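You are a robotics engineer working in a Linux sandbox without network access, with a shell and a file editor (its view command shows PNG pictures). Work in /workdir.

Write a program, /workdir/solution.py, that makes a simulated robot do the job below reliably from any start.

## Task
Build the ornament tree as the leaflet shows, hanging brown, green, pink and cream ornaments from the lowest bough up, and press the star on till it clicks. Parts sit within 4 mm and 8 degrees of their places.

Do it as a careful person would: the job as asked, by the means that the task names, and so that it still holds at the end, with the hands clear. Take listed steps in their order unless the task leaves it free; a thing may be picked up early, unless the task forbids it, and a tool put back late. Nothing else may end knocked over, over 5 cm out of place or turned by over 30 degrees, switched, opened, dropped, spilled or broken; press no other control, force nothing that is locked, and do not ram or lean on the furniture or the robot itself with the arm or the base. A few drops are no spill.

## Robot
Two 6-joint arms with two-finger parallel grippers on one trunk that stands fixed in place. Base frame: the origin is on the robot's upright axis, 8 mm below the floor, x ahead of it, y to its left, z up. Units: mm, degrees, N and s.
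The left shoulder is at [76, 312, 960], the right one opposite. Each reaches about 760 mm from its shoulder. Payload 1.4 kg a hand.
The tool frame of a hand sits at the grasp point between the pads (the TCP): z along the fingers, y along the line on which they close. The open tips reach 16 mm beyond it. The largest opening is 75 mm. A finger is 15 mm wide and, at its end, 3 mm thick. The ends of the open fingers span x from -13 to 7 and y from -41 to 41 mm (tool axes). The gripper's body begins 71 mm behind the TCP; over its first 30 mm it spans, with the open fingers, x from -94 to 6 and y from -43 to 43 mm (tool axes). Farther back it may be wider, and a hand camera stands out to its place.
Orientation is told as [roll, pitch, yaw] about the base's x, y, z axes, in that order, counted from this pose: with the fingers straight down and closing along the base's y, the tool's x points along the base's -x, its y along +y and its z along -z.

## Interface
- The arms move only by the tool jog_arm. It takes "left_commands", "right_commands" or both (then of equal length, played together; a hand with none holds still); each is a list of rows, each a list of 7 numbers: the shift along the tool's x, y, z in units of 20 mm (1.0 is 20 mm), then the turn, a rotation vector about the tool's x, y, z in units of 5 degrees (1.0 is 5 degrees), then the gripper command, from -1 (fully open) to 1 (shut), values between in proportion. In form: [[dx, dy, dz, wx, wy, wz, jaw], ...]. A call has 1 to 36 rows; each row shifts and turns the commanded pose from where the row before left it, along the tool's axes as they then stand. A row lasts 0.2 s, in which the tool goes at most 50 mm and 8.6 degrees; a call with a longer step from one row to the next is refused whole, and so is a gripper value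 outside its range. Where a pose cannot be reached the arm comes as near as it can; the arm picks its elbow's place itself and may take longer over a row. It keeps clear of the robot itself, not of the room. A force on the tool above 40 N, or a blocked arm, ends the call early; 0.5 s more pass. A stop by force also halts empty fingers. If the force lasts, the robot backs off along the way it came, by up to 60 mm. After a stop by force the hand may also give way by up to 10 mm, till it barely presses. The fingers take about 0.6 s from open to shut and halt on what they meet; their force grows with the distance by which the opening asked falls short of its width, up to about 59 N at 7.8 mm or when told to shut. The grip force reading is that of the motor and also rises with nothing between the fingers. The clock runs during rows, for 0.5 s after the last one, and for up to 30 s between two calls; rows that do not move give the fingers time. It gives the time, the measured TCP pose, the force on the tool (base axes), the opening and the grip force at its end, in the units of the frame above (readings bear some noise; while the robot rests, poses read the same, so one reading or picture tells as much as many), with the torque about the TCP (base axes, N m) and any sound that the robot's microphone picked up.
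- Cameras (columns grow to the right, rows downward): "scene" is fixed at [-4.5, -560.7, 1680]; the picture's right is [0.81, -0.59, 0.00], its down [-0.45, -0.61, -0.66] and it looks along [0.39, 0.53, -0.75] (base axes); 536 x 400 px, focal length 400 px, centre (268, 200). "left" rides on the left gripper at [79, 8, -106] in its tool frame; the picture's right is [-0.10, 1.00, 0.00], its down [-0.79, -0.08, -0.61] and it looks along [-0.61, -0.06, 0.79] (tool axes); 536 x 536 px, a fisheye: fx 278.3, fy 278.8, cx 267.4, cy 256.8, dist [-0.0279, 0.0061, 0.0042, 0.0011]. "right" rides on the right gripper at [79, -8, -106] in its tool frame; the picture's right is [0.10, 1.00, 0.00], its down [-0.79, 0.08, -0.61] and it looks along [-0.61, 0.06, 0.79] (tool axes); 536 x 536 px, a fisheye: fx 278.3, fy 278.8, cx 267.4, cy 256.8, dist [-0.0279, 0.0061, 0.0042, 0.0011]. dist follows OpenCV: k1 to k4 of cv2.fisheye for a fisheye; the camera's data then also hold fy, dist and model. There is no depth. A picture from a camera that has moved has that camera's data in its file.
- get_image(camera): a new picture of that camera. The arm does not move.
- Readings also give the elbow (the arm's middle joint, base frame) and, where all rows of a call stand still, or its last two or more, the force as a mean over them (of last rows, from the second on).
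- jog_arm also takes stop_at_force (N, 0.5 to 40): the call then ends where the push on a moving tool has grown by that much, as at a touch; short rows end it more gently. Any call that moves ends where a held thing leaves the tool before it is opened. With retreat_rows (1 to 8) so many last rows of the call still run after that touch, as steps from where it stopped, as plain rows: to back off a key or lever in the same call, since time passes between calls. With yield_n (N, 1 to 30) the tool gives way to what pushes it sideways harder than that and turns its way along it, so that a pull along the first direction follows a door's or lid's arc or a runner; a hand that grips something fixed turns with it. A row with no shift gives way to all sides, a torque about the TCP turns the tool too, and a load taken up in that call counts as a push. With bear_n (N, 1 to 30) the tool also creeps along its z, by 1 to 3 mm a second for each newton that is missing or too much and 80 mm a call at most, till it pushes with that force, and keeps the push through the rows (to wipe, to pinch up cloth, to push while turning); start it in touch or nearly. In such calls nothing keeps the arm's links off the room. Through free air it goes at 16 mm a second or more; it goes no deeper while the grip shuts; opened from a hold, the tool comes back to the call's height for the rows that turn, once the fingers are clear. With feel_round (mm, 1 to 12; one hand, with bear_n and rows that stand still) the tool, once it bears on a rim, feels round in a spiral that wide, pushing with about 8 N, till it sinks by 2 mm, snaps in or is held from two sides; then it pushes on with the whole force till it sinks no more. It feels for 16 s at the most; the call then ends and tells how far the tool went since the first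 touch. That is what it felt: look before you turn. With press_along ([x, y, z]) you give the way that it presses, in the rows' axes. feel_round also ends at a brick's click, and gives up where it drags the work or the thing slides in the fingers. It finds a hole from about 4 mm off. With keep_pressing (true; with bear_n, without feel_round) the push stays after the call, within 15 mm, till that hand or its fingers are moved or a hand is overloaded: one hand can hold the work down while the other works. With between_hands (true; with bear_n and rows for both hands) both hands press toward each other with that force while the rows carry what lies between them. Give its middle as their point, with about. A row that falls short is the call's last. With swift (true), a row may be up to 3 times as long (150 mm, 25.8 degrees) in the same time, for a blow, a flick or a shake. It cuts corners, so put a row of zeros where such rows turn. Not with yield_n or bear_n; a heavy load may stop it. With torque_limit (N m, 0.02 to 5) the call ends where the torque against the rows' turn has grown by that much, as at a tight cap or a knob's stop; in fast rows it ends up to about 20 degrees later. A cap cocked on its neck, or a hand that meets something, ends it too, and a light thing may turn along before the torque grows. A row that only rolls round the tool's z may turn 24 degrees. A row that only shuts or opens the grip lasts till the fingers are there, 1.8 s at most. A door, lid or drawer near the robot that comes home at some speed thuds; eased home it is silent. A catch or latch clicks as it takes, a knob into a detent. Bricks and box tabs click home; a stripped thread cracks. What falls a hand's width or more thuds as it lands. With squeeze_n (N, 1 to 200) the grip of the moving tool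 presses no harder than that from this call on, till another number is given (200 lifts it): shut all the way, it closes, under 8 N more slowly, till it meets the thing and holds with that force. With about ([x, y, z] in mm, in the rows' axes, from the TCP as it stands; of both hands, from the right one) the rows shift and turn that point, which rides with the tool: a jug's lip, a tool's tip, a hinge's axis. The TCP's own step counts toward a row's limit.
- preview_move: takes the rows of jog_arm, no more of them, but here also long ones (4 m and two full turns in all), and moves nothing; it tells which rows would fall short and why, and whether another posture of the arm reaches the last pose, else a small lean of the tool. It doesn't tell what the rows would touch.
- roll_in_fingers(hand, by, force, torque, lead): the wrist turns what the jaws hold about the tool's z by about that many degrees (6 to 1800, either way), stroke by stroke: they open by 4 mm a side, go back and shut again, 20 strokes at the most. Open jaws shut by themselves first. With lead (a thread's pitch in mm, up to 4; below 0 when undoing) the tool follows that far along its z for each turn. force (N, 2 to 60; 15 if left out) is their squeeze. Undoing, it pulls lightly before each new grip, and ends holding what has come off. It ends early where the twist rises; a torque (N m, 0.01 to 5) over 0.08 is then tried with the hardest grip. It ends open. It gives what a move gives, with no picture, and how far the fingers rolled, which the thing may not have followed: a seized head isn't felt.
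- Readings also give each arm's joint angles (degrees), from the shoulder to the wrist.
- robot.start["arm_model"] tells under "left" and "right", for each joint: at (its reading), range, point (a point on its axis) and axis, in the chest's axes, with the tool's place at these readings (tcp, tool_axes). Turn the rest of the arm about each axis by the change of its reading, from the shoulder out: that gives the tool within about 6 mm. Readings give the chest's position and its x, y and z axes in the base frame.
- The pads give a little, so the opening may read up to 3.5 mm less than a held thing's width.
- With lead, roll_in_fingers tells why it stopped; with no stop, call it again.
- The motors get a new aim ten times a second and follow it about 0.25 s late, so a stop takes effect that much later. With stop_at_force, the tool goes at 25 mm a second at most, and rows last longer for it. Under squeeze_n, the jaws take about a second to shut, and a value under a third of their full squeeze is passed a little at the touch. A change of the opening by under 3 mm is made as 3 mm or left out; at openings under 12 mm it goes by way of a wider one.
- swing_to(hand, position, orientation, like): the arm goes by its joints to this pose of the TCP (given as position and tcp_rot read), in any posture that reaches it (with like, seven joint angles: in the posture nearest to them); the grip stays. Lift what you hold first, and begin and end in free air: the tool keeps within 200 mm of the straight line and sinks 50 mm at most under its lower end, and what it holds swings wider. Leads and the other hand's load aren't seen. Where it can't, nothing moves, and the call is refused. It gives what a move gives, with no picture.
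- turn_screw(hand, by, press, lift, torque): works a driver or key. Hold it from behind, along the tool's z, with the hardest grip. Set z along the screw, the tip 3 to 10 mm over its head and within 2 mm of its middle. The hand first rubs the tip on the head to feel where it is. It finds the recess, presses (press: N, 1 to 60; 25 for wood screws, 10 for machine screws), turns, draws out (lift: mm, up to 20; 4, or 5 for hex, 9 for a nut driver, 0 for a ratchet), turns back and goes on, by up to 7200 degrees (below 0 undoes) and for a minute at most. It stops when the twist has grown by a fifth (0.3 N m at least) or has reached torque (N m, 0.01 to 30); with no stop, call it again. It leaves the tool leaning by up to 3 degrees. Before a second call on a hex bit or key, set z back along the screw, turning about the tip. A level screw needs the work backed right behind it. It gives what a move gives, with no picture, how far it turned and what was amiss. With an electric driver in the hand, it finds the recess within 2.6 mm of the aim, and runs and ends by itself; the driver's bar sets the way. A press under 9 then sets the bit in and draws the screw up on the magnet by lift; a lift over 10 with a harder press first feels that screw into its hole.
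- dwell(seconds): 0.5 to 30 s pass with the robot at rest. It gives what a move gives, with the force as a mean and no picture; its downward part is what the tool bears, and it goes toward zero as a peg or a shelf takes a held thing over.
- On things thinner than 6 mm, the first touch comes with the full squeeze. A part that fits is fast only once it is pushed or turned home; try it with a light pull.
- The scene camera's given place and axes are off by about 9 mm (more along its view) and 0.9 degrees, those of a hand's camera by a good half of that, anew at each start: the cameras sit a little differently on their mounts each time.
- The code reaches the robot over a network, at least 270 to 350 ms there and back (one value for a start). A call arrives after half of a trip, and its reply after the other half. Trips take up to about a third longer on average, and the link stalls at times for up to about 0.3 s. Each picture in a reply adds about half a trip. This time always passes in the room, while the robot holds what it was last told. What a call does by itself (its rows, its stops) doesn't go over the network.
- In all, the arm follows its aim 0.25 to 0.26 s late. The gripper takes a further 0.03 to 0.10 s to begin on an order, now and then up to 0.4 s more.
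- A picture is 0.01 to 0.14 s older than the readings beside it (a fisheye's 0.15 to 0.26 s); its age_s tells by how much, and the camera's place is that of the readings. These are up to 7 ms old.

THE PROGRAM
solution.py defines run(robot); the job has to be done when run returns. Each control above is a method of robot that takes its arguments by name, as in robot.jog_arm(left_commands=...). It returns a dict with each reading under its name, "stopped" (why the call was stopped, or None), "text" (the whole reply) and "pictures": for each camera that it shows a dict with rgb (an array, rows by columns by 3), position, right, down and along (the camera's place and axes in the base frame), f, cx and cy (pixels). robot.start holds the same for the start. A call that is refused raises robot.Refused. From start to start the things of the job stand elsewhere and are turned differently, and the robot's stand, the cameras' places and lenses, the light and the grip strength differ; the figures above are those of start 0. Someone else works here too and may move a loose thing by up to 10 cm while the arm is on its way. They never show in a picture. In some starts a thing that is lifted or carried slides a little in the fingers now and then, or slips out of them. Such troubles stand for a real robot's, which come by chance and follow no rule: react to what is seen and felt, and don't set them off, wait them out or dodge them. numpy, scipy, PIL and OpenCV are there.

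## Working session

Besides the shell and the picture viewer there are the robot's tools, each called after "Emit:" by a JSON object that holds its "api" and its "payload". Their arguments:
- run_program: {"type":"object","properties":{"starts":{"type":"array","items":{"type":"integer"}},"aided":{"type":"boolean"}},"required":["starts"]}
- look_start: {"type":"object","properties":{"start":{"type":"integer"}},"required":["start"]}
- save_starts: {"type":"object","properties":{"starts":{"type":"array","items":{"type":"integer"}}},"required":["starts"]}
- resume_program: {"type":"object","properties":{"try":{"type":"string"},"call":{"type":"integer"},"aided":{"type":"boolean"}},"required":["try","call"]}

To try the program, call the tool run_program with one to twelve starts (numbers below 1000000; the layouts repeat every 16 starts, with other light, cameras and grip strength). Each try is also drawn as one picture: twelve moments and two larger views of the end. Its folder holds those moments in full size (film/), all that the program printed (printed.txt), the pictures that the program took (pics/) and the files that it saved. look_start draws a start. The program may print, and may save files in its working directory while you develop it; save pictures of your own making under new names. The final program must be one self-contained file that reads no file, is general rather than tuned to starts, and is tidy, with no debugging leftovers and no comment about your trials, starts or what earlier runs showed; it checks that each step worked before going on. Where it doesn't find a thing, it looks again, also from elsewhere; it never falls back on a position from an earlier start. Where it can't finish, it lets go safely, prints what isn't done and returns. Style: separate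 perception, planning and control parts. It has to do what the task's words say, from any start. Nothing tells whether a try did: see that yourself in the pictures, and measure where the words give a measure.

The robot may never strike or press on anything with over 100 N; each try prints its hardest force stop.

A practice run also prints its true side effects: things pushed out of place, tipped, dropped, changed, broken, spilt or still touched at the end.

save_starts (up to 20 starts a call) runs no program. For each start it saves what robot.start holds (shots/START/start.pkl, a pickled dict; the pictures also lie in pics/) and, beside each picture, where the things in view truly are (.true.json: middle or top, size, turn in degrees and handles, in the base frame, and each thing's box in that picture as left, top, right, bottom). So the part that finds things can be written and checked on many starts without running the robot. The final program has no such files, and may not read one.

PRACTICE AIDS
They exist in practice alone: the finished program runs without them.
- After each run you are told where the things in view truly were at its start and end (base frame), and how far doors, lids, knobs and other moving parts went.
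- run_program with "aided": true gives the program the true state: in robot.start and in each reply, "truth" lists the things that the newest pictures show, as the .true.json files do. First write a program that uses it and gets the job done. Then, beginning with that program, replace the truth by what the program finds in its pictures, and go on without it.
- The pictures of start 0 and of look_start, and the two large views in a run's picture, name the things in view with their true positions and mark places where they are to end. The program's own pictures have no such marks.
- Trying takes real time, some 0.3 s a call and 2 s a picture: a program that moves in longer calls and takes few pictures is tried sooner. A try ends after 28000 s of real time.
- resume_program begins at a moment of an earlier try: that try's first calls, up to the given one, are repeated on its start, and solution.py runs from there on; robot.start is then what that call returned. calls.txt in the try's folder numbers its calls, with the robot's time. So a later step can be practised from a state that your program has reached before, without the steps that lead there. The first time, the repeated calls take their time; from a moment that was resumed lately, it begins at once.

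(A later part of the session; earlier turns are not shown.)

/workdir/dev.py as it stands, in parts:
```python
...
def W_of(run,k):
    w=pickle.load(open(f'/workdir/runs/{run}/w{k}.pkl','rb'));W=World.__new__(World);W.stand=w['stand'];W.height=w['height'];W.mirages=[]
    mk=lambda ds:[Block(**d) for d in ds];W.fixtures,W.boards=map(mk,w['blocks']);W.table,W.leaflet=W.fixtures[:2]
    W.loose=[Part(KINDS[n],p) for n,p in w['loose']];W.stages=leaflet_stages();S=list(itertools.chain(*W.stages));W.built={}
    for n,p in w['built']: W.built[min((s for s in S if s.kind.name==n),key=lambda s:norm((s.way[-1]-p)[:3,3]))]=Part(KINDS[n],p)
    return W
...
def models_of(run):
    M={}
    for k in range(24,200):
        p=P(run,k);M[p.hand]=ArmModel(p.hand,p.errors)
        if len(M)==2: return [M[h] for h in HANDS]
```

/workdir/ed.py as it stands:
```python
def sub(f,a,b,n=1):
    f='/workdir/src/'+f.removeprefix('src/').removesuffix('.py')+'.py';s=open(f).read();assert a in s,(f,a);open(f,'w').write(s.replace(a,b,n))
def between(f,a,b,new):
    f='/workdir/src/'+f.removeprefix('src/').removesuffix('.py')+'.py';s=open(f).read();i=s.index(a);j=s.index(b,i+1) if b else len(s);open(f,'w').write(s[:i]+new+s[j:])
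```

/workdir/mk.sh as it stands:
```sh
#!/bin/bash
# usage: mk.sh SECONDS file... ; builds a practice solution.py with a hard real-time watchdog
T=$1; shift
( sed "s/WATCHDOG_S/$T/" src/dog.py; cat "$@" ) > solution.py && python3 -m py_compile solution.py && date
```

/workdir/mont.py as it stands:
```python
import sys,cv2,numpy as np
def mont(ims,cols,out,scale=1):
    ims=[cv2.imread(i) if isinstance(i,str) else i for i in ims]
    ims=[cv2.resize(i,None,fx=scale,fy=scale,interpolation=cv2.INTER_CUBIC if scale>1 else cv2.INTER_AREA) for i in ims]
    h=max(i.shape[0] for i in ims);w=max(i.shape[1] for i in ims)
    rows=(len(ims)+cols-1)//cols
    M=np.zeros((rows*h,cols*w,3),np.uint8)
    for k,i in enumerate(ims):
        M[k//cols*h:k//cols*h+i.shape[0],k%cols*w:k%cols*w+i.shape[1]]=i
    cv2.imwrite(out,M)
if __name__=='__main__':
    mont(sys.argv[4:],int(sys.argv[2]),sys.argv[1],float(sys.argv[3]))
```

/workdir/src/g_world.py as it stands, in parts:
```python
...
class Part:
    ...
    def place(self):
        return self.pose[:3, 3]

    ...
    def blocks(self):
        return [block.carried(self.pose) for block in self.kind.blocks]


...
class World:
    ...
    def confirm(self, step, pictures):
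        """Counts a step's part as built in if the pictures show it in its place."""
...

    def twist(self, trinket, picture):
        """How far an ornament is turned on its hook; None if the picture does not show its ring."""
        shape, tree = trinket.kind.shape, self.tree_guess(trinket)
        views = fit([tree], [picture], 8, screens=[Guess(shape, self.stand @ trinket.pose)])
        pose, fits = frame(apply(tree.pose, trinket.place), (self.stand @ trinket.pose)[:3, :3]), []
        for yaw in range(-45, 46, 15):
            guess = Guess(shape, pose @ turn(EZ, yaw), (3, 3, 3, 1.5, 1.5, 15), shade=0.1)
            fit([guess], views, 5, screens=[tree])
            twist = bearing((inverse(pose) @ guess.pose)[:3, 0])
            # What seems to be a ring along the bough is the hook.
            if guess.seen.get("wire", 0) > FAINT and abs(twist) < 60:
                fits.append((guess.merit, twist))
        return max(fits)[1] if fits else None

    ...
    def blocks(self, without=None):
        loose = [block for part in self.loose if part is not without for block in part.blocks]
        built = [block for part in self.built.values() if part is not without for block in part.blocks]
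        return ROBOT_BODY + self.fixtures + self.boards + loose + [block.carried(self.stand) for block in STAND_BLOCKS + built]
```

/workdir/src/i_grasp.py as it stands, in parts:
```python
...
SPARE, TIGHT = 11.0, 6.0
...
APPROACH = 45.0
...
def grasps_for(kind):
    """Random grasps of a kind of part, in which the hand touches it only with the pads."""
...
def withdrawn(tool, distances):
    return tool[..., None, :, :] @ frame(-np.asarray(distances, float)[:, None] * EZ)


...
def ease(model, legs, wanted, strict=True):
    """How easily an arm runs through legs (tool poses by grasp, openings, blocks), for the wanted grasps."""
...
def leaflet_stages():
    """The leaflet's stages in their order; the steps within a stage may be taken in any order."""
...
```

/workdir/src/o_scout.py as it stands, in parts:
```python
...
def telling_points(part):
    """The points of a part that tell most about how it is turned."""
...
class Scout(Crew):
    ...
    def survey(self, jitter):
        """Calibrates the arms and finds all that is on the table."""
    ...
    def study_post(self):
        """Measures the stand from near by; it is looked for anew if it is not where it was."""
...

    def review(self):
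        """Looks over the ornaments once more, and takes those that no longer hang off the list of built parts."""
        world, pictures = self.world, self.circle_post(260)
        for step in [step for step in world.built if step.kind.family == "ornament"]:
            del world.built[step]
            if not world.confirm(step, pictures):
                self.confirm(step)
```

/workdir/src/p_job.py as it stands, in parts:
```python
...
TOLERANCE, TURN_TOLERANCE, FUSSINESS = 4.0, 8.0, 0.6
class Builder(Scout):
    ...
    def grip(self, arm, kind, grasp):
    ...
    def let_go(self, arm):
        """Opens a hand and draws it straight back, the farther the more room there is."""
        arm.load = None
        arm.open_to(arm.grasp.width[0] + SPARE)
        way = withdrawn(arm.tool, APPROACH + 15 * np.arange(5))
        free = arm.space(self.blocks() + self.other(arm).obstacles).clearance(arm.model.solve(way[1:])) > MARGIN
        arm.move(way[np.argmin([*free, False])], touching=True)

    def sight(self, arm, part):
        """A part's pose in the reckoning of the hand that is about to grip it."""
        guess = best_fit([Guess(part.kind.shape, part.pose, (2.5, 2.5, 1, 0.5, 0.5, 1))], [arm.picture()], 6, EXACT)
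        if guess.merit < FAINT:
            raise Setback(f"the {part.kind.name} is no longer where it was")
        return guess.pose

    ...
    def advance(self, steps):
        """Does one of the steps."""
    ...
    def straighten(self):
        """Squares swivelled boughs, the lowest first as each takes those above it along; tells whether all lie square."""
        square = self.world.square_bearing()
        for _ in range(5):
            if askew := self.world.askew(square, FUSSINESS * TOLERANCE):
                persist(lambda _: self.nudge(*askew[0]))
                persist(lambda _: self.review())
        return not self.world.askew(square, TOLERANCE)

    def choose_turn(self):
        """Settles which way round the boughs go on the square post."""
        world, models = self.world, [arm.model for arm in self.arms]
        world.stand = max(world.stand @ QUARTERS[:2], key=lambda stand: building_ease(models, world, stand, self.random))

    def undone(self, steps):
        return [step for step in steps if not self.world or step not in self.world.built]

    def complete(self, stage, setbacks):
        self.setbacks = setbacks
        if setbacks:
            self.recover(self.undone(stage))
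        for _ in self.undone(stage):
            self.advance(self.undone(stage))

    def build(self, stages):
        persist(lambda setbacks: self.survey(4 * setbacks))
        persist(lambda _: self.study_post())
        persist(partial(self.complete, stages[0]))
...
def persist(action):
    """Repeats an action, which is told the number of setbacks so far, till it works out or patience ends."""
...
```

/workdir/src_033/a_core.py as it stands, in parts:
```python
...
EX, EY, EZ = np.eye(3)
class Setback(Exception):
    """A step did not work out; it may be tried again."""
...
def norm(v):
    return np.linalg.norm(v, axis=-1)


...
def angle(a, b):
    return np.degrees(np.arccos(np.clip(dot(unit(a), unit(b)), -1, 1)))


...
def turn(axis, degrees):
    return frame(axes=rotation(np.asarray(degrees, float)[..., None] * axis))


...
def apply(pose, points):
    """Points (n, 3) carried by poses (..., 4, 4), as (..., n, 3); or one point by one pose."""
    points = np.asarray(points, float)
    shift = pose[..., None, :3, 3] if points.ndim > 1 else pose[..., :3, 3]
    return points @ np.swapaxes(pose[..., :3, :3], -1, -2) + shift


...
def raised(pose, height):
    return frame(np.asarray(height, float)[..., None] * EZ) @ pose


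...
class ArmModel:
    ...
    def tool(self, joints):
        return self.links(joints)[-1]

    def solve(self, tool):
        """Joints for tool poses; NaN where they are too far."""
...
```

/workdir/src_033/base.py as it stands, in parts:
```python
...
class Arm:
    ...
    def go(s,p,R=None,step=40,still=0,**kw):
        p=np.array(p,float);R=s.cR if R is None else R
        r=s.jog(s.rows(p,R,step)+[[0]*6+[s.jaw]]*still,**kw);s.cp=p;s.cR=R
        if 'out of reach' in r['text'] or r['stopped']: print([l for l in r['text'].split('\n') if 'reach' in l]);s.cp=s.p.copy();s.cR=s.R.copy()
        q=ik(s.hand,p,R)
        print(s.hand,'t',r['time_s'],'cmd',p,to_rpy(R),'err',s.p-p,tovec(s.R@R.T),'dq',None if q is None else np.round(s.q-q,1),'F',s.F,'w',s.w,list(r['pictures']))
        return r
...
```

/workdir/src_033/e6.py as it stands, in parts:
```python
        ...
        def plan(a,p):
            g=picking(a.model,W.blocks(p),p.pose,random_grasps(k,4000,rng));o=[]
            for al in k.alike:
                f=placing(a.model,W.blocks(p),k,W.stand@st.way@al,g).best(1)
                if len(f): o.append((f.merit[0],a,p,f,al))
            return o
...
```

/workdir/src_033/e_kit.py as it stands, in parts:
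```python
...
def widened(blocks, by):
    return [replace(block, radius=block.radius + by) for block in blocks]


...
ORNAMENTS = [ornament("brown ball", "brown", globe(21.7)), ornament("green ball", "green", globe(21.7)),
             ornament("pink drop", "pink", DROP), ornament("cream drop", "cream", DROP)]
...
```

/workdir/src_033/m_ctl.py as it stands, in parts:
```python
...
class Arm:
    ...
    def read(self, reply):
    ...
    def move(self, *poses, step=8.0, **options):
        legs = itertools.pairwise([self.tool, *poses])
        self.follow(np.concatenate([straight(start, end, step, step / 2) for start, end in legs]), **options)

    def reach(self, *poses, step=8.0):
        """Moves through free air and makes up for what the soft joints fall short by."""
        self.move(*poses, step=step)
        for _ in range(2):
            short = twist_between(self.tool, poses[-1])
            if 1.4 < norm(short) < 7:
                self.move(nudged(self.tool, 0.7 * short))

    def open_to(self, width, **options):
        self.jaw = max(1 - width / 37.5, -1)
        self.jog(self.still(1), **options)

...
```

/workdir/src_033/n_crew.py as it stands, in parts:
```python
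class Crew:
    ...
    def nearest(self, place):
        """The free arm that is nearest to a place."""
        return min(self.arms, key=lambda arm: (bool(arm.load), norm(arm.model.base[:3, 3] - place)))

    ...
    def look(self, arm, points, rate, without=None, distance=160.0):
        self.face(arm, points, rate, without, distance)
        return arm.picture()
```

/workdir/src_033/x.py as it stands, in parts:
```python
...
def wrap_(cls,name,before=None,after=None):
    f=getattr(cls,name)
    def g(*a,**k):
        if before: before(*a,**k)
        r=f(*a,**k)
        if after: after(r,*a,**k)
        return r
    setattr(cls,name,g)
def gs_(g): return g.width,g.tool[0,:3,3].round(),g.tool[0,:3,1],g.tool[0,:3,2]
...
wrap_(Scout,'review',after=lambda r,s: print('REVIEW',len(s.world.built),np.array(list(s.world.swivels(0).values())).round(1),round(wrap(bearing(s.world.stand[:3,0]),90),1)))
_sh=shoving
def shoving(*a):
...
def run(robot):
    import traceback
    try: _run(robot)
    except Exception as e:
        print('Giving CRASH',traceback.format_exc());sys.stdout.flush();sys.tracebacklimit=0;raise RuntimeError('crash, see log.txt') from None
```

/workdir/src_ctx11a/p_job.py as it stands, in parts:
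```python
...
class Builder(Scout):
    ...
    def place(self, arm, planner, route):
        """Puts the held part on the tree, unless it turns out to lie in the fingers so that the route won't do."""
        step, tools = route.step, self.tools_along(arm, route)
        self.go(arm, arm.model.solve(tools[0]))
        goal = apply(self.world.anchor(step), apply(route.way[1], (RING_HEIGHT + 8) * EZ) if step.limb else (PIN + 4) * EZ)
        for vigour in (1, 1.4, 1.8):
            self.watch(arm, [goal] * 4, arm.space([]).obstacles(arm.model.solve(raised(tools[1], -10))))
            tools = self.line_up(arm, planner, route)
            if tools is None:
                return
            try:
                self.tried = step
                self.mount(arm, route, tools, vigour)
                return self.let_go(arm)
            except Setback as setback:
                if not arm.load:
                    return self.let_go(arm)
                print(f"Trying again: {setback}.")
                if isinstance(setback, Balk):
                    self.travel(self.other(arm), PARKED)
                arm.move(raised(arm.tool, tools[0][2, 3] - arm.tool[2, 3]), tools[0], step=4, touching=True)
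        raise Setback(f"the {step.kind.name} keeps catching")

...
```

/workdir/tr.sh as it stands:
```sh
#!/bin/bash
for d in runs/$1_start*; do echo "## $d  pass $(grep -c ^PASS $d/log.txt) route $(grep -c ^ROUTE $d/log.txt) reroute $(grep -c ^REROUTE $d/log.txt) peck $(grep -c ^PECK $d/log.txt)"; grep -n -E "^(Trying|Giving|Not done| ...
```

```bash
cd /workdir && cat > /tmp/e.py <<'EOF'
from ed import *
between('o_scout','    def twist(self','    def review','''    def twist(self, step):
        """How far a step's ornament is turned on its hook, as seen from above with its ring a slim oval."""
        world, trinket = self.world, self.world.built[step]
        part = Part(step.kind, world.stand @ trinket.pose)

        def rate(slant, toward):
            return -abs(abs(angle(toward, part.pose[:3, 0]) - 90) - slant) / 7 - 4 * abs(toward @ part.pose[:3, 1]) + toward[:, 2]

        for slant in (25, 38):
            picture = self.look(self.nearest(part.place), telling_points(part), partial(rate, slant), trinket, 130)
            if (twist := world.twist(trinket, picture)) is not None:
                return twist
        del world.built[step]
        self.tried = step
        if not self.confirm(step):
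            raise Setback(f"the {step.kind.name} no longer hangs on its hook")
        return 0.0

''')
sub('o_scout','''        self.tried = step
''','')
sub('p_job','''    def choose_turn(self):''','''    def untwist(self, trinket, twist):
        """Turns an ornament back by its twist without taking it off its hook, if a hand can get at it."""
        part = Part(trinket.kind, self.world.stand @ trinket.pose @ turn(EZ, twist))
        plans = [(*untwisting(arm.model, part, twist, self.blocks(trinket)), arm) for arm in self.arms]
        merit, grasp, arm = max(plans, key=lambda plan: plan[0])
        if merit > -np.inf:
            arm.open_to(grasp.width[0] + SPARE)
            self.go(arm, arm.model.solve(withdrawn(part.pose @ grasp.tool[0], [APPROACH])[0]))
            twisted, true = self.sight(arm, part) @ turn(EZ, [0, -twist]) @ grasp.tool[0]
            arm.reach(*withdrawn(twisted, [35, 0]), step=5)
            self.grip(arm, part.kind, grasp)
            try:
                arm.reach(raised(twisted, 3), raised(true, 3), step=5)
                arm.move(true, step=3)
            finally:
                self.let_go(arm)

    def true_up(self, step, tolerance):
        """Untwists a step's ornament if it is turned by more than the tolerance; tells whether it hangs true."""
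        trinket = self.world.built[step]
        while abs(twist := self.twist(step)) > tolerance and trinket.refusals < 3:
            trinket.refusals += 1
            self.untwist(trinket, twist)
        return abs(twist) <= tolerance

    def put_right(self, _):
        """Looks over the tree and turns back what is turned too far; tells whether nothing is left so."""
        self.review()
        return self.straighten() and all([self.true_up(step, TURN_TOLERANCE) for step in list(self.world.built) if step.limb])

    def choose_turn(self):''')
sub('p_job','''            self.advance(self.undone(stage))
''','''            self.advance(self.undone(stage))
        for step in stage:
            if step.limb:
                self.true_up(step, FUSSINESS * TURN_TOLERANCE)
''')
sub('p_job','''            persist(lambda _: self.review())
            if self.straighten() and not''','''            if persist(self.put_right) and not''')
sub('x','''_sh=shoving''','''def _tw(r,s,step):
    t=[x for x in TRUTH[0] or [] if step.kind.name.split()[0] in x['name']];W=s.world;c=apply(W.stand,W.built[step].place)
    t=[(x['name'],x['yaw'],x['tilt']) for x in t if norm(np.subtract(x['centre'],c)[:2])<40]+[x['yaw'] for x in TRUTH[0] or [] if 'stand' in x['name']]
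    print('TWIST',step.kind.name,round(r,1),*t)
wrap_(Scout,'twist',after=_tw)
wrap_(World,'twist',after=lambda r,s,t,p: r is None and print('TWIST unseen',p.n))
_ut=untwisting
def untwisting(*a):
    r=_ut(*a);print('UNTWIST',a[0].side,round(a[2],1),round(r[0],1),*gs_(r[1]));return r
TRUTH=[None]
_sh=shoving''')
sub('x','''    import traceback
''','''    import traceback
    class R:
        def __getattr__(s,n): return getattr(robot_,n)
        def get_image(s,**k):
            r=robot_.get_image(**k);TRUTH[0]=r.get('truth');return r
    robot_,robot=robot,R()
''')
EOF
PYTHONPATH=. python3 /tmp/e.py; sed -i 's/|NUDGE|/|NUDGE|TWIST|/' tr.sh; grep -n refusals src/[a-z]_*.py; python3 - <<'EOF'
import json,glob
f=glob.glob('/workdir/shots/0/pics/*.true.json')[0];print(json.load(open(f))['things'][:2])
EOF
grep -l "truth" src/*.py; grep -h "truth" src/e*.py src/base.py src/y*.py | head -5
cat > t69.py <<'EOF'
exec(open('dev.py').read())
for run in sys.argv[1:]:
    M=models_of(run);out=[]
    for k in (4,8,12,16,17):
        W=W_of(run,k);o=[]
        for s in list(W.built)[k-2 if k<17 else 0:]:
            if s.limb:
                t=W.built[s];tw=15;part=Part(t.kind,W.stand@t.pose@turn(EZ,tw));t0=time.time()
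                o.append(max(untwisting(m,part,tw,W.blocks(t))[0] for m in M))
        out.append(np.round(o,1))
    print(run,*out,round(time.time()-t0,1),flush=True)
EOF
timeout 500 python3 t69.py 032_start64 032_start65 032_start69 032_start70 032_start71 & timeout 500 python3 t69.py 032_start73 032_start74 032_start75 032_start88 032_start124; wait
```

```text
src/g_world.py:8:    refusals: int = 0
src/o_scout.py:86:                part = min(parts, key=lambda part: (part.refusals, norm(part.place - world.stand[:3, 3])))
src/p_job.py:81:        part.refusals += 1
src/p_job.py:91:        if part.refusals > 1:
src/p_job.py:335:        while abs(twist := self.twist(step)) > tolerance and trinket.refusals < 3:
src/p_job.py:336:            trinket.refusals += 1
[{'name': 'ornament tree stand', 'centre': [405.0, 221.0, 876.0], 'size': [160.0, 160.0, 257.0], 'yaw': -66.0, 'tilt': 0, 'foot_top_z': [748.0, 1005.0], 'box': [193, 113, 244, 198]}, {'name': 'turned trunk', 'centre': [399.0, -121.0, 798.0], 'size': [38.0, 38.0, 65.0], 'yaw': 27.0, 'tilt': 0, 'foot_top_z': [766.0, 831.0]}]
src/e1.py
src/e5.py
src/e6.py
src/e7.py
src/x.py
src/y4.py
src/y5.py
    print(r['text']);print(L.r['text']);print(r.get('truth'))
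    print(type(robot.start['truth']),str(robot.start['truth'])[:400])
    ty=[t for t in robot.start['truth'] if 'stand' in t['name']][0]['yaw']
    C,W=setup(robot);C.study_post();ty=[t for t in robot.start['truth'] if 'stand' in t['name']][0]['yaw'];print('yaw error',wrap(bearing(W.stand[:3,0])-ty,90))
            T=robot.get_image(camera='scene')['truth'];st=[t for t in T if 'stand' in t['name']]
032_start73 [-1.2 -2.7] [-1.7 -1.1] [-0.9 -1.6] [-0.9 -2. ] [-1.2 -6.6 -2.  -1.2 -0.9 -1.6 -0.9 -2. ] 0.4
032_start64 [-2.1 -1.3] [-1.  -1.2] [-1.  -1.1] [-1.  -2.1] [-1.9 -1.2 -1.1 -1.5 -1.  -1.1 -1.  -3.2] 0.5
032_start65 [-1.2 -inf] [-1.3 -1.8] [-0.9 -inf] [-1.1 -1.8] [-1.2 -inf -1.1 -2.2 -0.9 -3.2 -1.  -1.8] 0.4
032_start74 [-1.4 -2.2] [-1.  -1.1] [-1.  -1.5] [-1.1 -1.5] [-1.3 -3.8 -0.9 -1.1 -1.  -2.7 -1.1 -1.5] 0.7
032_start69 [-1.5 -1.9] [-1.2 -1.4] [-1.1 -0.9] [-1.1 -2.1] [-1.6 -1.6 -1.4 -3.4 -1.  -1.  -1.1 -inf] 0.4
032_start75 [-2.1 -3.3] [-0.9 -1.2] [-1.2 -1.7] [-1.  -1.4] [-2.2 -inf -0.9 -1.1 -1.1 -1.9 -0.9 -1.4] 0.5
032_start70 [-3.  -1.4] [-1.  -2.1] [-1.  -1.1] [-0.9 -4.2] [-2.8 -1.6 -1.  -3.8 -1.  -1.1 -0.9 -inf] 0.3
032_start88 [-1.8 -inf] [-1. -1.] [-1.3 -1.4] [-1.2 -1.2] [-2.  -3.6 -0.9 -1.1 -1.3 -2.2 -1.2 -1.2] 0.9
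032_start71 [-2.1 -2.4] [-1.1 -inf] [-1.  -1.3] [-0.9 -inf] [-2.4 -1.7 -1.2 -inf -1.  -1.3 -0.9 -inf] 0.3
032_start124 [-2.  -2.6] [-1.1 -inf] [-1.  -1.4] [-0.9 -inf] [-1.6 -2.9 -1.  -inf -1.  -1.4 -0.9 -inf] 0.3
```

```bash
cd /workdir && cat > t69.py <<'EOF'
exec(open('dev.py').read())
def ut(model, trinket, twist, blocks,w,strict):
    grasps = grasps_for(trinket.kind)
    legs = [(withdrawn(pose @ grasps.tool, [0, 15, 30, APPROACH]), grasps.width + SPARE, widened(blocks, w))
            for pose in trinket.pose @ turn(EZ, [0, -twist / 2, -twist])]
    return (3 * ease(model, legs, grasps.placing > -np.inf,strict) + grasps.placing + grasps.carrying).max()
for run in sys.argv[1:]:
    M=models_of(run)
    for k in (4,8,12,16):
        W=W_of(run,k)
        for s in list(W.built)[k-2 if k<17 else 0:]:
            if s.limb:
              for tw in (10,-10):
                t=W.built[s];part=Part(t.kind,W.stand@t.pose@turn(EZ,tw));t0=time.time()
                f=lambda w,st:max(ut(m,part,tw,W.blocks(t),w,st) for m in M)
                if f(3,True)==-np.inf: print(run,k,tw,part.place.round(),np.round([f(0,True),f(3,False),f(6,False)],1),flush=True)
EOF
timeout 500 python3 t69.py 032_start64 032_start65 032_start69 032_start70 032_start71 & timeout 500 python3 t69.py 032_start73 032_start74 032_start75 032_start88 032_start124; wait; grep -E "^(=====|ROUTE)" runs/032_start124/log.txt | cut -c1-30 | paste -s | tr -s ' \t'
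```

```text
032_start65 4 10 [667. -71. 780.] [-inf -inf -inf]
032_start65 4 -10 [667. -71. 780.] [-inf -inf -inf]
032_start65 12 10 [629. -56. 874.] [-inf -inf -inf]
032_start65 12 -10 [629. -56. 874.] [-inf -inf -inf]
032_start71 8 -10 [612. 118. 832.] [ -inf -13.3  -inf]
032_start124 8 10 [648.  98. 815.] [ -5.1  -9.8 -15.8]
032_start124 8 -10 [648.  98. 815.] [ -inf  -7.2 -12.5]
===== trunk 157.2 90 01:42:42	ROUTE left 0.0	===== longest bough 319.5 135 	ROUTE right 0.0	===== brown ball 490.2 154 01:	ROUTE right 0.0	===== brown ball 568.4 164 01:	ROUTE left 0.0	===== bead 661.9 174 01:54:38	ROUTE right 0.0	===== long bough 758.7 185 01:	ROUTE right 0.0	===== green ball 930.1 209 02:	ROUTE left 0.0	===== green ball 1025.5 221 02	ROUTE right 0.0	===== bead 1178.4 241 02:05:34	ROUTE right 0.0	ROUTE right 0.0	===== short bough 1333.5 267 0	ROUTE right 0.0	===== pink drop 1468.1 289 02:	ROUTE right 0.0	===== pink drop 1554.9 304 02:	ROUTE left 0.0	===== bead 1646.2 318 02:16:27	ROUTE left 0.0	===== shortest bough 1748.3 33	ROUTE right 0.0	===== cream drop 1883.7 359 02	ROUTE left 0.0	===== cream drop 1973.8 375 02	ROUTE right 0.0	===== star 2122.9 398 02:27:51	ROUTE right 0.0
```

```bash
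cd /workdir && cat > src/y7.py <<'EOF'
def _run(robot):
    B=Builder(robot);S=leaflet_stages()
    persist(lambda k:B.survey(4*k));persist(lambda _:B.study_post());persist(partial(B.complete,S[0]));persist(lambda _:B.study_post());B.choose_turn()
    W=B.world;rng=np.random.default_rng(int(W.stand[0,3]*100))
    S[2]=[replace(S[2][0],kind=ORNAMENTS[rng.integers(2)]),replace(S[2][1],kind=ORNAMENTS[2+rng.integers(2)])]
    persist(partial(B.complete,S[1]))
    for s in S[2]: persist(partial(B.complete,[s]))
    for k in range(2):
        for s in S[2]:
            a=rng.choice([-1,1])*rng.uniform(9,18+17*k);print('TWIST inject',round(-a,1))
            try: B.untwist(W.built[s],a)
            except Setback as e: print('Trying inject',e)
            W.built[s].refusals=0
            persist(partial(B.complete,[s]))
    persist(B.stand_clear)
EOF
./mk.sh 3000 src/[a-z]_*.py src/x.py src/y7.py
```

```text
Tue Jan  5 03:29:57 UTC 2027
```

Emit:
{"api": "run_program", "payload": {"starts": [0,2,5,7,9,12], "aided": true}}

```text
start 0: the program ran to its end; ended at 833 s after 308 calls; force stops 0; side effects: none; picture: runs/034_start0/film.png
truly, at the start (base frame, mm): ornament tree stand middle [405.0, 221.0, 876.0], turned -66.0 degrees; turned trunk middle [399.0, -121.0, 798.0], turned 27.0 degrees; longest fir bough middle [478.0, 545.0, 781.0], turned -82.0 degrees; little brown paper ball middle [272.0, 59.0, 765.0], turned 88.0 degrees; little brown paper ball middle [353.0, -33.0, 804.0], turned 11.0 degrees; trunk bead middle [485.0, -151.0, 783.0], turned -78.0 degrees; long fir bough middle [416.0, 535.0, 781.0], turned -82.0 degrees; little green paper ball middle [647.0, -240.0, 765.0], turned -161.0 degrees; little green paper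 ball middle [323.0, -208.0, 759.0], turned 110.0 degrees; trunk bead middle [548.0, -137.0, 783.0], turned -78.0 degrees; short fir bough middle [354.0, 526.0, 781.0], turned -82.0 degrees; little pink paper drop middle [519.0, 35.0, 804.0], turned -78.0 degrees; little pink paper drop middle [535.0, -43.0, 804.0], turned -78.0 degrees; trunk bead middle [612.0, -124.0, 783.0], turned -78.0 degrees; shortest fir bough middle [283.0, 571.0, 781.0], turned -82.0 degrees; little cream paper drop middle [591.0, 51.0, 804.0], turned -78.0 degrees
truly, at the end (base frame, mm): ornament tree stand middle [407.0, 218.0, 876.0], turned -66.0 degrees; turned trunk middle [407.0, 217.0, 802.0], turned 114.0 degrees; longest fir bough middle [407.0, 218.0, 842.0], turned -157.0 degrees; little brown paper ball middle [272.0, 59.0, 765.0], turned 88.0 degrees; little brown paper ball middle [353.0, -33.0, 804.0], turned 11.0 degrees; trunk bead middle [485.0, -151.0, 783.0], turned -78.0 degrees; long fir bough middle [416.0, 535.0, 781.0], turned -82.0 degrees; little green paper ball middle [647.0, -240.0, 765.0], turned -161.0 degrees; little green paper ball middle [509.0, 259.0, 805.0], turned 22.0 degrees; trunk bead middle [548.0, -137.0, 783.0], turned -78.0 degrees; short fir bough middle [354.0, 526.0, 781.0], turned -82.0 degrees; little pink paper drop middle [305.0, 176.0, 805.0], turned 24.0 degrees; little pink paper drop middle [535.0, -43.0, 804.0], turned -78.0 degrees; trunk bead middle [612.0, -124.0, 783.0], turned -78.0 degrees; shortest fir bough middle [283.0, 571.0, 781.0], turned -82.0 degrees; little cream paper drop middle [591.0, 51.0, 804.0], turned -78.0 degrees

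start 2: the program ran to its end; ended at 800 s after 279 calls; force stops 0; side effects: none; picture: runs/034_start2/film.png
truly, at the start (base frame, mm): ornament tree stand middle [466.0, 286.0, 859.0], turned 3.0 degrees; turned trunk middle [317.0, -88.0, 781.0], turned -60.0 degrees; longest fir bough middle [475.0, 590.0, 764.0], turned -86.0 degrees; little brown paper ball middle [321.0, 57.0, 787.0], turned -84.0 degrees; little brown paper ball middle [329.0, -22.0, 787.0], turned -84.0 degrees; trunk bead middle [414.0, -109.0, 766.0], turned -84.0 degrees; long fir bough middle [412.0, 586.0, 764.0], turned -86.0 degrees; little green paper ball middle [368.0, -231.0, 749.0], turned -135.0 degrees; little green paper ball middle [399.0, -58.0, 787.0], turned -168.0 degrees; trunk bead middle [479.0, -103.0, 766.0], turned -84.0 degrees; short fir bough middle [349.0, 581.0, 764.0], turned -86.0 degrees; little pink paper drop middle [468.0, 72.0, 787.0], turned -84.0 degrees; little pink paper drop middle [476.0, -7.0, 787.0], turned -84.0 degrees; trunk bead middle [544.0, -96.0, 766.0], turned -84.0 degrees; shortest fir bough middle [282.0, 632.0, 764.0], turned -86.0 degrees; little cream paper drop middle [542.0, 80.0, 787.0], turned -84.0 degrees
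truly, at the end (base frame, mm): ornament tree stand middle [466.0, 288.0, 859.0], turned 1.0 degrees; turned trunk middle [466.0, 288.0, 785.0], turned 91.0 degrees; longest fir bough middle [466.0, 288.0, 825.0], turned 91.0 degrees; little brown paper ball middle [321.0, 57.0, 787.0], turned -84.0 degrees; little brown paper ball middle [329.0, -22.0, 787.0], turned -84.0 degrees; trunk bead middle [414.0, -109.0, 766.0], turned -84.0 degrees; long fir bough middle [412.0, 586.0, 764.0], turned -86.0 degrees; little green paper ball middle [368.0, -231.0, 749.0], turned -135.0 degrees; little green paper ball middle [466.0, 398.0, 788.0], turned 91.0 degrees; trunk bead middle [479.0, -103.0, 766.0], turned -84.0 degrees; short fir bough middle [349.0, 581.0, 764.0], turned -86.0 degrees; little pink paper drop middle [466.0, 178.0, 788.0], turned -88.0 degrees; little pink paper drop middle [476.0, -7.0, 787.0], turned -84.0 degrees; trunk bead middle [544.0, -96.0, 766.0], turned -84.0 degrees; shortest fir bough middle [282.0, 632.0, 764.0], turned -86.0 degrees; little cream paper drop middle [542.0, 80.0, 787.0], turned -84.0 degrees

start 5: the program ran to its end; ended at 879 s after 320 calls; force stops 0; side effects: none; picture: runs/034_start5/film.png
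truly, at the start (base frame, mm): ornament tree stand middle [397.0, 195.0, 872.0], turned -174.0 degrees; turned trunk middle [209.0, -298.0, 760.0], turned 168.0 degrees; longest fir bough middle [522.0, 454.0, 777.0], turned -98.0 degrees; little brown paper ball middle [293.0, 8.0, 800.0], turned 116.0 degrees; little brown paper ball middle [258.0, -174.0, 800.0], turned -167.0 degrees; trunk bead middle [317.0, -217.0, 779.0], turned -101.0 degrees; long fir bough middle [460.0, 463.0, 777.0], turned -98.0 degrees; little green paper ball middle [349.0, -45.0, 800.0], turned -101.0 degrees; little green paper ball middle [334.0, -123.0, 800.0], turned -101.0 degrees; trunk bead middle [381.0, -229.0, 779.0], turned -101.0 degrees; short fir bough middle [398.0, 472.0, 777.0], turned -98.0 degrees; little pink paper drop middle [422.0, -59.0, 800.0], turned -101.0 degrees; little pink paper drop middle [406.0, -137.0, 800.0], turned -101.0 degrees; trunk bead middle [445.0, -242.0, 779.0], turned -101.0 degrees; shortest fir bough middle [344.0, 536.0, 777.0], turned -98.0 degrees; little cream paper drop middle [495.0, -73.0, 800.0], turned -101.0 degrees
truly, at the end (base frame, mm): ornament tree stand middle [411.0, 185.0, 872.0], turned -157.0 degrees; turned trunk middle [411.0, 184.0, 798.0], turned 111.0 degrees; longest fir bough middle [411.0, 185.0, 838.0], turned 114.0 degrees; little brown paper ball middle [258.0, -174.0, 800.0], turned -167.0 degrees; trunk bead middle [317.0, -217.0, 779.0], turned -101.0 degrees; long fir bough middle [460.0, 463.0, 777.0], turned -98.0 degrees; little green paper ball middle [349.0, -45.0, 800.0], turned -101.0 degrees; little green paper ball middle [334.0, -123.0, 800.0], turned -101.0 degrees; trunk bead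 middle [381.0, -229.0, 779.0], turned -101.0 degrees; short fir bough middle [398.0, 472.0, 777.0], turned -98.0 degrees; little pink paper drop middle [454.0, 84.0, 801.0], turned -67.0 degrees; little pink paper drop middle [406.0, -137.0, 800.0], turned -101.0 degrees; trunk bead middle [445.0, -242.0, 779.0], turned -101.0 degrees; shortest fir bough middle [344.0, 536.0, 777.0], turned -98.0 degrees; little cream paper drop middle [495.0, -73.0, 800.0], turned -101.0 degrees; little cream paper drop middle [479.0, -152.0, 800.0], turned -101.0 degrees

start 7: the program crashed; ended at 3026 s after 1160 calls; force stops 0; side effects: none; picture: runs/034_start7/film.png
truly, at the start (base frame, mm): ornament tree stand middle [522.0, 140.0, 877.0], turned 168.0 degrees; turned trunk middle [335.0, -225.0, 799.0], turned 108.0 degrees; longest fir bough middle [551.0, 508.0, 782.0], turned -85.0 degrees; little brown paper ball middle [352.0, 76.0, 766.0], turned -3.0 degrees; little brown paper ball middle [340.0, -161.0, 805.0], turned 99.0 degrees; trunk bead middle [431.0, -215.0, 784.0], turned -94.0 degrees; long fir bough middle [488.0, 503.0, 782.0], turned -85.0 degrees; little green paper ball middle [441.0, -41.0, 805.0], turned -94.0 degrees; little green paper ball middle [436.0, -120.0, 805.0], turned -94.0 degrees; trunk bead middle [496.0, -220.0, 784.0], turned -94.0 degrees; short fir bough middle [426.0, 497.0, 782.0], turned -85.0 degrees; little pink paper drop middle [515.0, -46.0, 805.0], turned -94.0 degrees; little pink paper drop middle [509.0, -126.0, 805.0], turned -94.0 degrees; trunk bead middle [560.0, -225.0, 784.0], turned -94.0 degrees; shortest fir bough middle [358.0, 547.0, 782.0], turned -85.0 degrees; little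 cream paper drop middle [589.0, -51.0, 805.0], turned -94.0 degrees
truly, at the end (base frame, mm): ornament tree stand middle [521.0, 143.0, 877.0], turned 167.0 degrees; turned trunk middle [521.0, 143.0, 803.0], turned 77.0 degrees; longest fir bough middle [521.0, 143.0, 844.0], turned 77.0 degrees; little brown paper ball middle [545.0, 250.0, 802.0], turned -103.0 degrees; little brown paper ball middle [340.0, -161.0, 805.0], turned 99.0 degrees; trunk bead middle [431.0, -215.0, 784.0], turned -94.0 degrees; long fir bough middle [488.0, 503.0, 782.0], turned -85.0 degrees; little green paper ball middle [441.0, -41.0, 805.0], turned -94.0 degrees; little green paper ball middle [436.0, -120.0, 805.0], turned -94.0 degrees; trunk bead middle [496.0, -220.0, 784.0], turned -94.0 degrees; short fir bough middle [426.0, 497.0, 782.0], turned -85.0 degrees; little pink paper drop middle [515.0, -46.0, 805.0], turned -94.0 degrees; little pink paper drop middle [509.0, -126.0, 805.0], turned -94.0 degrees; trunk bead middle [560.0, -225.0, 784.0], turned -94.0 degrees; little cream paper drop middle [589.0, -51.0, 805.0], turned -94.0 degrees; little cream paper drop middle [583.0, -131.0, 805.0], turned -94.0 degrees

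start 9: the program ran to its end; ended at 888 s after 318 calls; force stops 0; side effects: none; picture: runs/034_start9/film.png
truly, at the start (base frame, mm): ornament tree stand middle [449.0, 33.0, 874.0], turned 133.0 degrees; turned trunk middle [266.0, -350.0, 796.0], turned -62.0 degrees; longest fir bough middle [571.0, 321.0, 778.0], turned -99.0 degrees; little brown paper ball middle [306.0, -171.0, 801.0], turned -125.0 degrees; little brown paper ball middle [273.0, -249.0, 802.0], turned 93.0 degrees; trunk bead middle [348.0, -387.0, 781.0], turned -92.0 degrees; long fir bough middle [509.0, 331.0, 778.0], turned -99.0 degrees; little green paper ball middle [423.0, -100.0, 763.0], turned -150.0 degrees; little green paper ball middle [349.0, -292.0, 801.0], turned -92.0 degrees; trunk bead middle [413.0, -390.0, 781.0], turned -92.0 degrees; short fir bough middle [446.0, 341.0, 778.0], turned -99.0 degrees; little pink paper drop middle [426.0, -215.0, 802.0], turned -92.0 degrees; little pink paper drop middle [423.0, -295.0, 802.0], turned -92.0 degrees; trunk bead middle [477.0, -392.0, 781.0], turned -92.0 degrees; shortest fir bough middle [393.0, 406.0, 778.0], turned -99.0 degrees; little cream paper drop middle [500.0, -218.0, 802.0], turned -92.0 degrees
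truly, at the end (base frame, mm): ornament tree stand middle [452.0, 30.0, 874.0], turned 133.0 degrees; turned trunk middle [451.0, 30.0, 800.0], turned 41.0 degrees; longest fir bough middle [452.0, 30.0, 839.0], turned 132.0 degrees; little brown paper ball middle [378.0, 112.0, 802.0], turned -48.0 degrees; little brown paper ball middle [273.0, -249.0, 802.0], turned 93.0 degrees; trunk bead middle [348.0, -387.0, 781.0], turned -92.0 degrees; long fir bough middle [509.0, 331.0, 778.0], turned -99.0 degrees; little green paper ball middle [423.0, -100.0, 763.0], turned -150.0 degrees; little green paper ball middle [349.0, -292.0, 801.0], turned -92.0 degrees; trunk bead middle [413.0, -390.0, 781.0], turned -92.0 degrees; short fir bough middle [446.0, 341.0, 778.0], turned -99.0 degrees; little pink paper drop middle [426.0, -215.0, 802.0], turned -92.0 degrees; little pink paper drop middle [423.0, -295.0, 802.0], turned -92.0 degrees; trunk bead middle [477.0, -392.0, 781.0], turned -92.0 degrees; shortest fir bough middle [393.0, 406.0, 778.0], turned -99.0 degrees; little cream paper drop middle [526.0, -51.0, 802.0], turned -48.0 degrees

start 12: the program ran to its end; ended at 966 s after 340 calls; force stops 0; side effects: none; picture: runs/034_start12/film.png
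truly, at the start (base frame, mm): ornament tree stand middle [562.0, 130.0, 862.0], turned -110.0 degrees; turned trunk middle [449.0, -336.0, 750.0], turned 1.0 degrees; longest fir bough middle [637.0, 520.0, 767.0], turned -80.0 degrees; little brown paper ball middle [368.0, -56.0, 790.0], turned -89.0 degrees; little brown paper ball middle [369.0, -136.0, 790.0], turned -89.0 degrees; trunk bead middle [446.0, -230.0, 769.0], turned -89.0 degrees; long fir bough middle [574.0, 509.0, 767.0], turned -80.0 degrees; little green paper ball middle [374.0, -271.0, 790.0], turned 130.0 degrees; little green paper ball middle [443.0, -135.0, 790.0], turned -89.0 degrees; trunk bead middle [511.0, -229.0, 769.0], turned -89.0 degrees; short fir bough middle [512.0, 498.0, 767.0], turned -80.0 degrees; little pink paper drop middle [516.0, -54.0, 790.0], turned -89.0 degrees; little pink paper drop middle [517.0, -134.0, 790.0], turned -89.0 degrees; trunk bead middle [576.0, -229.0, 769.0], turned -89.0 degrees; shortest fir bough middle [441.0, 542.0, 767.0], turned -80.0 degrees; little cream paper drop middle [590.0, -53.0, 790.0], turned -89.0 degrees
truly, at the end (base frame, mm): ornament tree stand middle [562.0, 133.0, 862.0], turned -111.0 degrees; turned trunk middle [561.0, 133.0, 788.0], turned 69.0 degrees; longest fir bough middle [562.0, 133.0, 828.0], turned 69.0 degrees; little brown paper ball middle [521.0, 31.0, 791.0], turned -112.0 degrees; little brown paper ball middle [369.0, -136.0, 790.0], turned -89.0 degrees; trunk bead middle [446.0, -230.0, 769.0], turned -89.0 degrees; long fir bough middle [575.0, 509.0, 767.0], turned -80.0 degrees; little green paper ball middle [374.0, -271.0, 790.0], turned 130.0 degrees; little green paper ball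 middle [443.0, -135.0, 790.0], turned -89.0 degrees; trunk bead middle [511.0, -229.0, 769.0], turned -89.0 degrees; short fir bough middle [512.0, 498.0, 767.0], turned -80.0 degrees; little pink paper drop middle [603.0, 235.0, 791.0], turned -110.0 degrees; little pink paper drop middle [517.0, -134.0, 790.0], turned -89.0 degrees; trunk bead middle [576.0, -228.0, 769.0], turned -89.0 degrees; shortest fir bough middle [441.0, 542.0, 767.0], turned -80.0 degrees; little cream paper drop middle [589.0, -53.0, 790.0], turned -89.0 degrees
```

```bash
cd /workdir; for d in runs/034_*; do echo "## $d"; grep -E "^(TWIST|Trying|Giving|=====|ROUTE|REROUTE|CONFIRM F|!!)" $d/log.txt | grep -v "head pan" | sed -E "s/little //; s/ paper//; s/lead \[[^]]*\]//" | tr -s ' '| cut -c1-150 | head -44; done
```

```text
## runs/034_start0
===== trunk 154.3 82 03:35:54
ROUTE left 0.0
===== longest bough 272.9 127 03:38:49
ROUTE right 1.0
===== green ball 443.4 160 03:42:13
ROUTE left 0.0
TWIST green ball 2.3 ('green ball', 25.0, 2) -66.0
===== pink drop 563.6 173 03:44:02
ROUTE left 0.0
TWIST pink drop -0.1 ('pink drop', 23.0, 1) -66.0
TWIST inject 9.8
TWIST green ball 8.9 ('green ball', 32.0, 3) -66.0
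TWIST green ball 1.0 ('green ball', 24.0, 4) -66.0
TWIST inject -11.7
TWIST pink drop -9.2 ('pink drop', 15.0, 4) -66.0
TWIST pink drop 1.0 ('pink drop', 25.0, 2) -66.0
TWIST inject 31.1
Trying inject the green ball is no longer where it was
TWIST green ball -0.2 ('green ball', 23.0, 4) -66.0
TWIST inject 12.4
TWIST pink drop 12.1 ('pink drop', 37.0, 3) -66.0
TWIST pink drop -0.5 ('pink drop', 24.0, 4) -66.0
## runs/034_start12
===== trunk 151.0 80 03:35:37
ROUTE right 0.0
===== longest bough 348.2 130 03:39:52
ROUTE right 0.0
===== brown ball 513.4 147 03:42:24
ROUTE right 0.0
TWIST brown ball -0.3 ('brown ball', -113.0, 2) -111.0
===== pink drop 594.3 157 03:43:32
ROUTE left 0.0
REROUTE None
ROUTE left 1.8
TWIST pink drop 3.9 ('pink drop', -106.0, 3) -111.0
TWIST inject -15.1
TWIST brown ball -8.2 ('brown ball', -122.0, 3) -111.0
TWIST brown ball -0.9 ('brown ball', -113.0, 1) -111.0
TWIST inject -10.9
TWIST pink drop -6.1 ('pink drop', -117.0, 4) -111.0
TWIST pink drop -1.4 ('pink drop', -110.0, 3) -111.0
TWIST inject 22.6
TWIST brown ball 17.8 ('brown ball', -94.0, 3) -111.0
TWIST brown ball 0.8 ('brown ball', -112.0, 1) -111.0
TWIST inject 27.4
TWIST pink drop 1.7 ('pink drop', -110.0, 4) -111.0
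## runs/034_start2
===== trunk 152.0 83 03:35:50
ROUTE left 0.0
===== longest bough 279.0 124 03:38:51
ROUTE right 0.0
===== green ball 441.7 140 03:41:34
ROUTE left 0.0
TWIST green ball 2.5 ('green ball', 93.0, 1) 1.0
===== pink drop 553.1 150 03:43:05
ROUTE left 0.0
TWIST pink drop -0.2 ('pink drop', -89.0, 2) 1.0
TWIST inject 11.4
TWIST green ball 12.6 ('green ball', 104.0, 3) 1.0
TWIST green ball 1.8 ('green ball', 92.0, 3) 1.0
TWIST inject 13.9
TWIST pink drop 13.0 ('pink drop', -75.0, 3) 1.0
TWIST pink drop -0.1 ('pink drop', -88.0, 4) 1.0
TWIST inject -26.4
Trying inject the green ball is no longer where it was
TWIST green ball 0.7 ('green ball', 91.0, 4) 1.0
TWIST inject 29.2
Trying inject the pink drop is no longer where it was
TWIST pink drop 0.4 ('pink drop', -88.0, 4) 1.0
## runs/034_start5
===== trunk 155.0 77 03:35:32
ROUTE left 0.0
===== longest bough 323.9 126 03:39:23
ROUTE right 2.8
===== brown ball 489.0 154 03:42:19
ROUTE left 0.0
TWIST brown ball -2.6 ('brown ball', -68.0, 4) -157.0
===== pink drop 581.1 165 03:43:38
ROUTE right 0.0
TWIST pink drop -0.1 ('pink drop', -67.0, 1) -157.0
TWIST inject -10.6
TWIST brown ball -8.9 ('brown ball', -76.0, 3) -157.0
TWIST brown ball 1.2 ('brown ball', -66.0, 3) -157.0
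TWIST inject 9.6
TWIST pink drop 12.7 ('pink drop', -55.0, 3) -157.0
TWIST pink drop -1.8 ('pink drop', -68.0, 4) -157.0
TWIST inject 9.3
TWIST brown ball 6.9 ('brown ball', -60.0, 3) -157.0
TWIST brown ball 0.5 ('brown ball', -66.0, 3) -157.0
TWIST inject 27.4
Trying inject the pink drop is no longer where it was
TWIST pink drop 1.3 ('pink drop', -67.0, 4) -157.0
## runs/034_start7
===== trunk 192.5 95 03:36:25
ROUTE left 0.0
===== longest bough 306.2 139 03:39:16
ROUTE right 0.0
===== brown ball 467.7 156 03:42:05
ROUTE left 0.0
TWIST brown ball 5.5 ('brown ball', -100.0, 2) 167.0
TWIST brown ball 1.3 ('brown ball', -103.0, 4) 167.0
===== cream drop 632.6 171 03:44:27
Trying again: found no cream drop.
===== cream drop 934.1 312 03:50:08
Trying again: found no cream drop.
===== cream drop 1398.8 463 03:56:03
Trying again: found no cream drop.
===== cream drop 1707.7 607 04:01:24
Trying again: found no cream drop.
===== cream drop 2087.3 753 04:07:05
Trying again: found no cream drop.
===== cream drop 2479.0 904 04:13:06
Trying again: found no cream drop.
===== cream drop 2853.2 1052 04:18:59
## runs/034_start9
===== trunk 160.6 81 03:35:59
ROUTE right 0.0
===== longest bough 275.4 127 03:38:54
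ROUTE right 2.8
===== brown ball 435.7 145 03:41:44
ROUTE left 0.0
TWIST brown ball 3.7 ('brown ball', -45.0, 3) 133.0
===== cream drop 533.1 155 03:43:03
ROUTE right 0.0
TWIST cream drop -2.9 ('cream drop', -51.0, 3) 133.0
TWIST inject -14.5
TWIST brown ball -12.5 ('brown ball', -60.0, 1) 133.0
TWIST brown ball -0.4 ('brown ball', -47.0, 3) 133.0
TWIST inject -16.9
TWIST cream drop -15.4 ('cream drop', -63.0, 3) 133.0
TWIST cream drop 0.3 ('cream drop', -48.0, 4) 133.0
TWIST inject -17.9
TWIST brown ball -17.2 ('brown ball', -66.0, 1) 133.0
TWIST brown ball -1.1 ('brown ball', -48.0, 1) 133.0
TWIST inject -14.2
TWIST cream drop -12.3 ('cream drop', -59.0, 4) 133.0
TWIST cream drop 0.7 ('cream drop', -48.0, 4) 133.0
```

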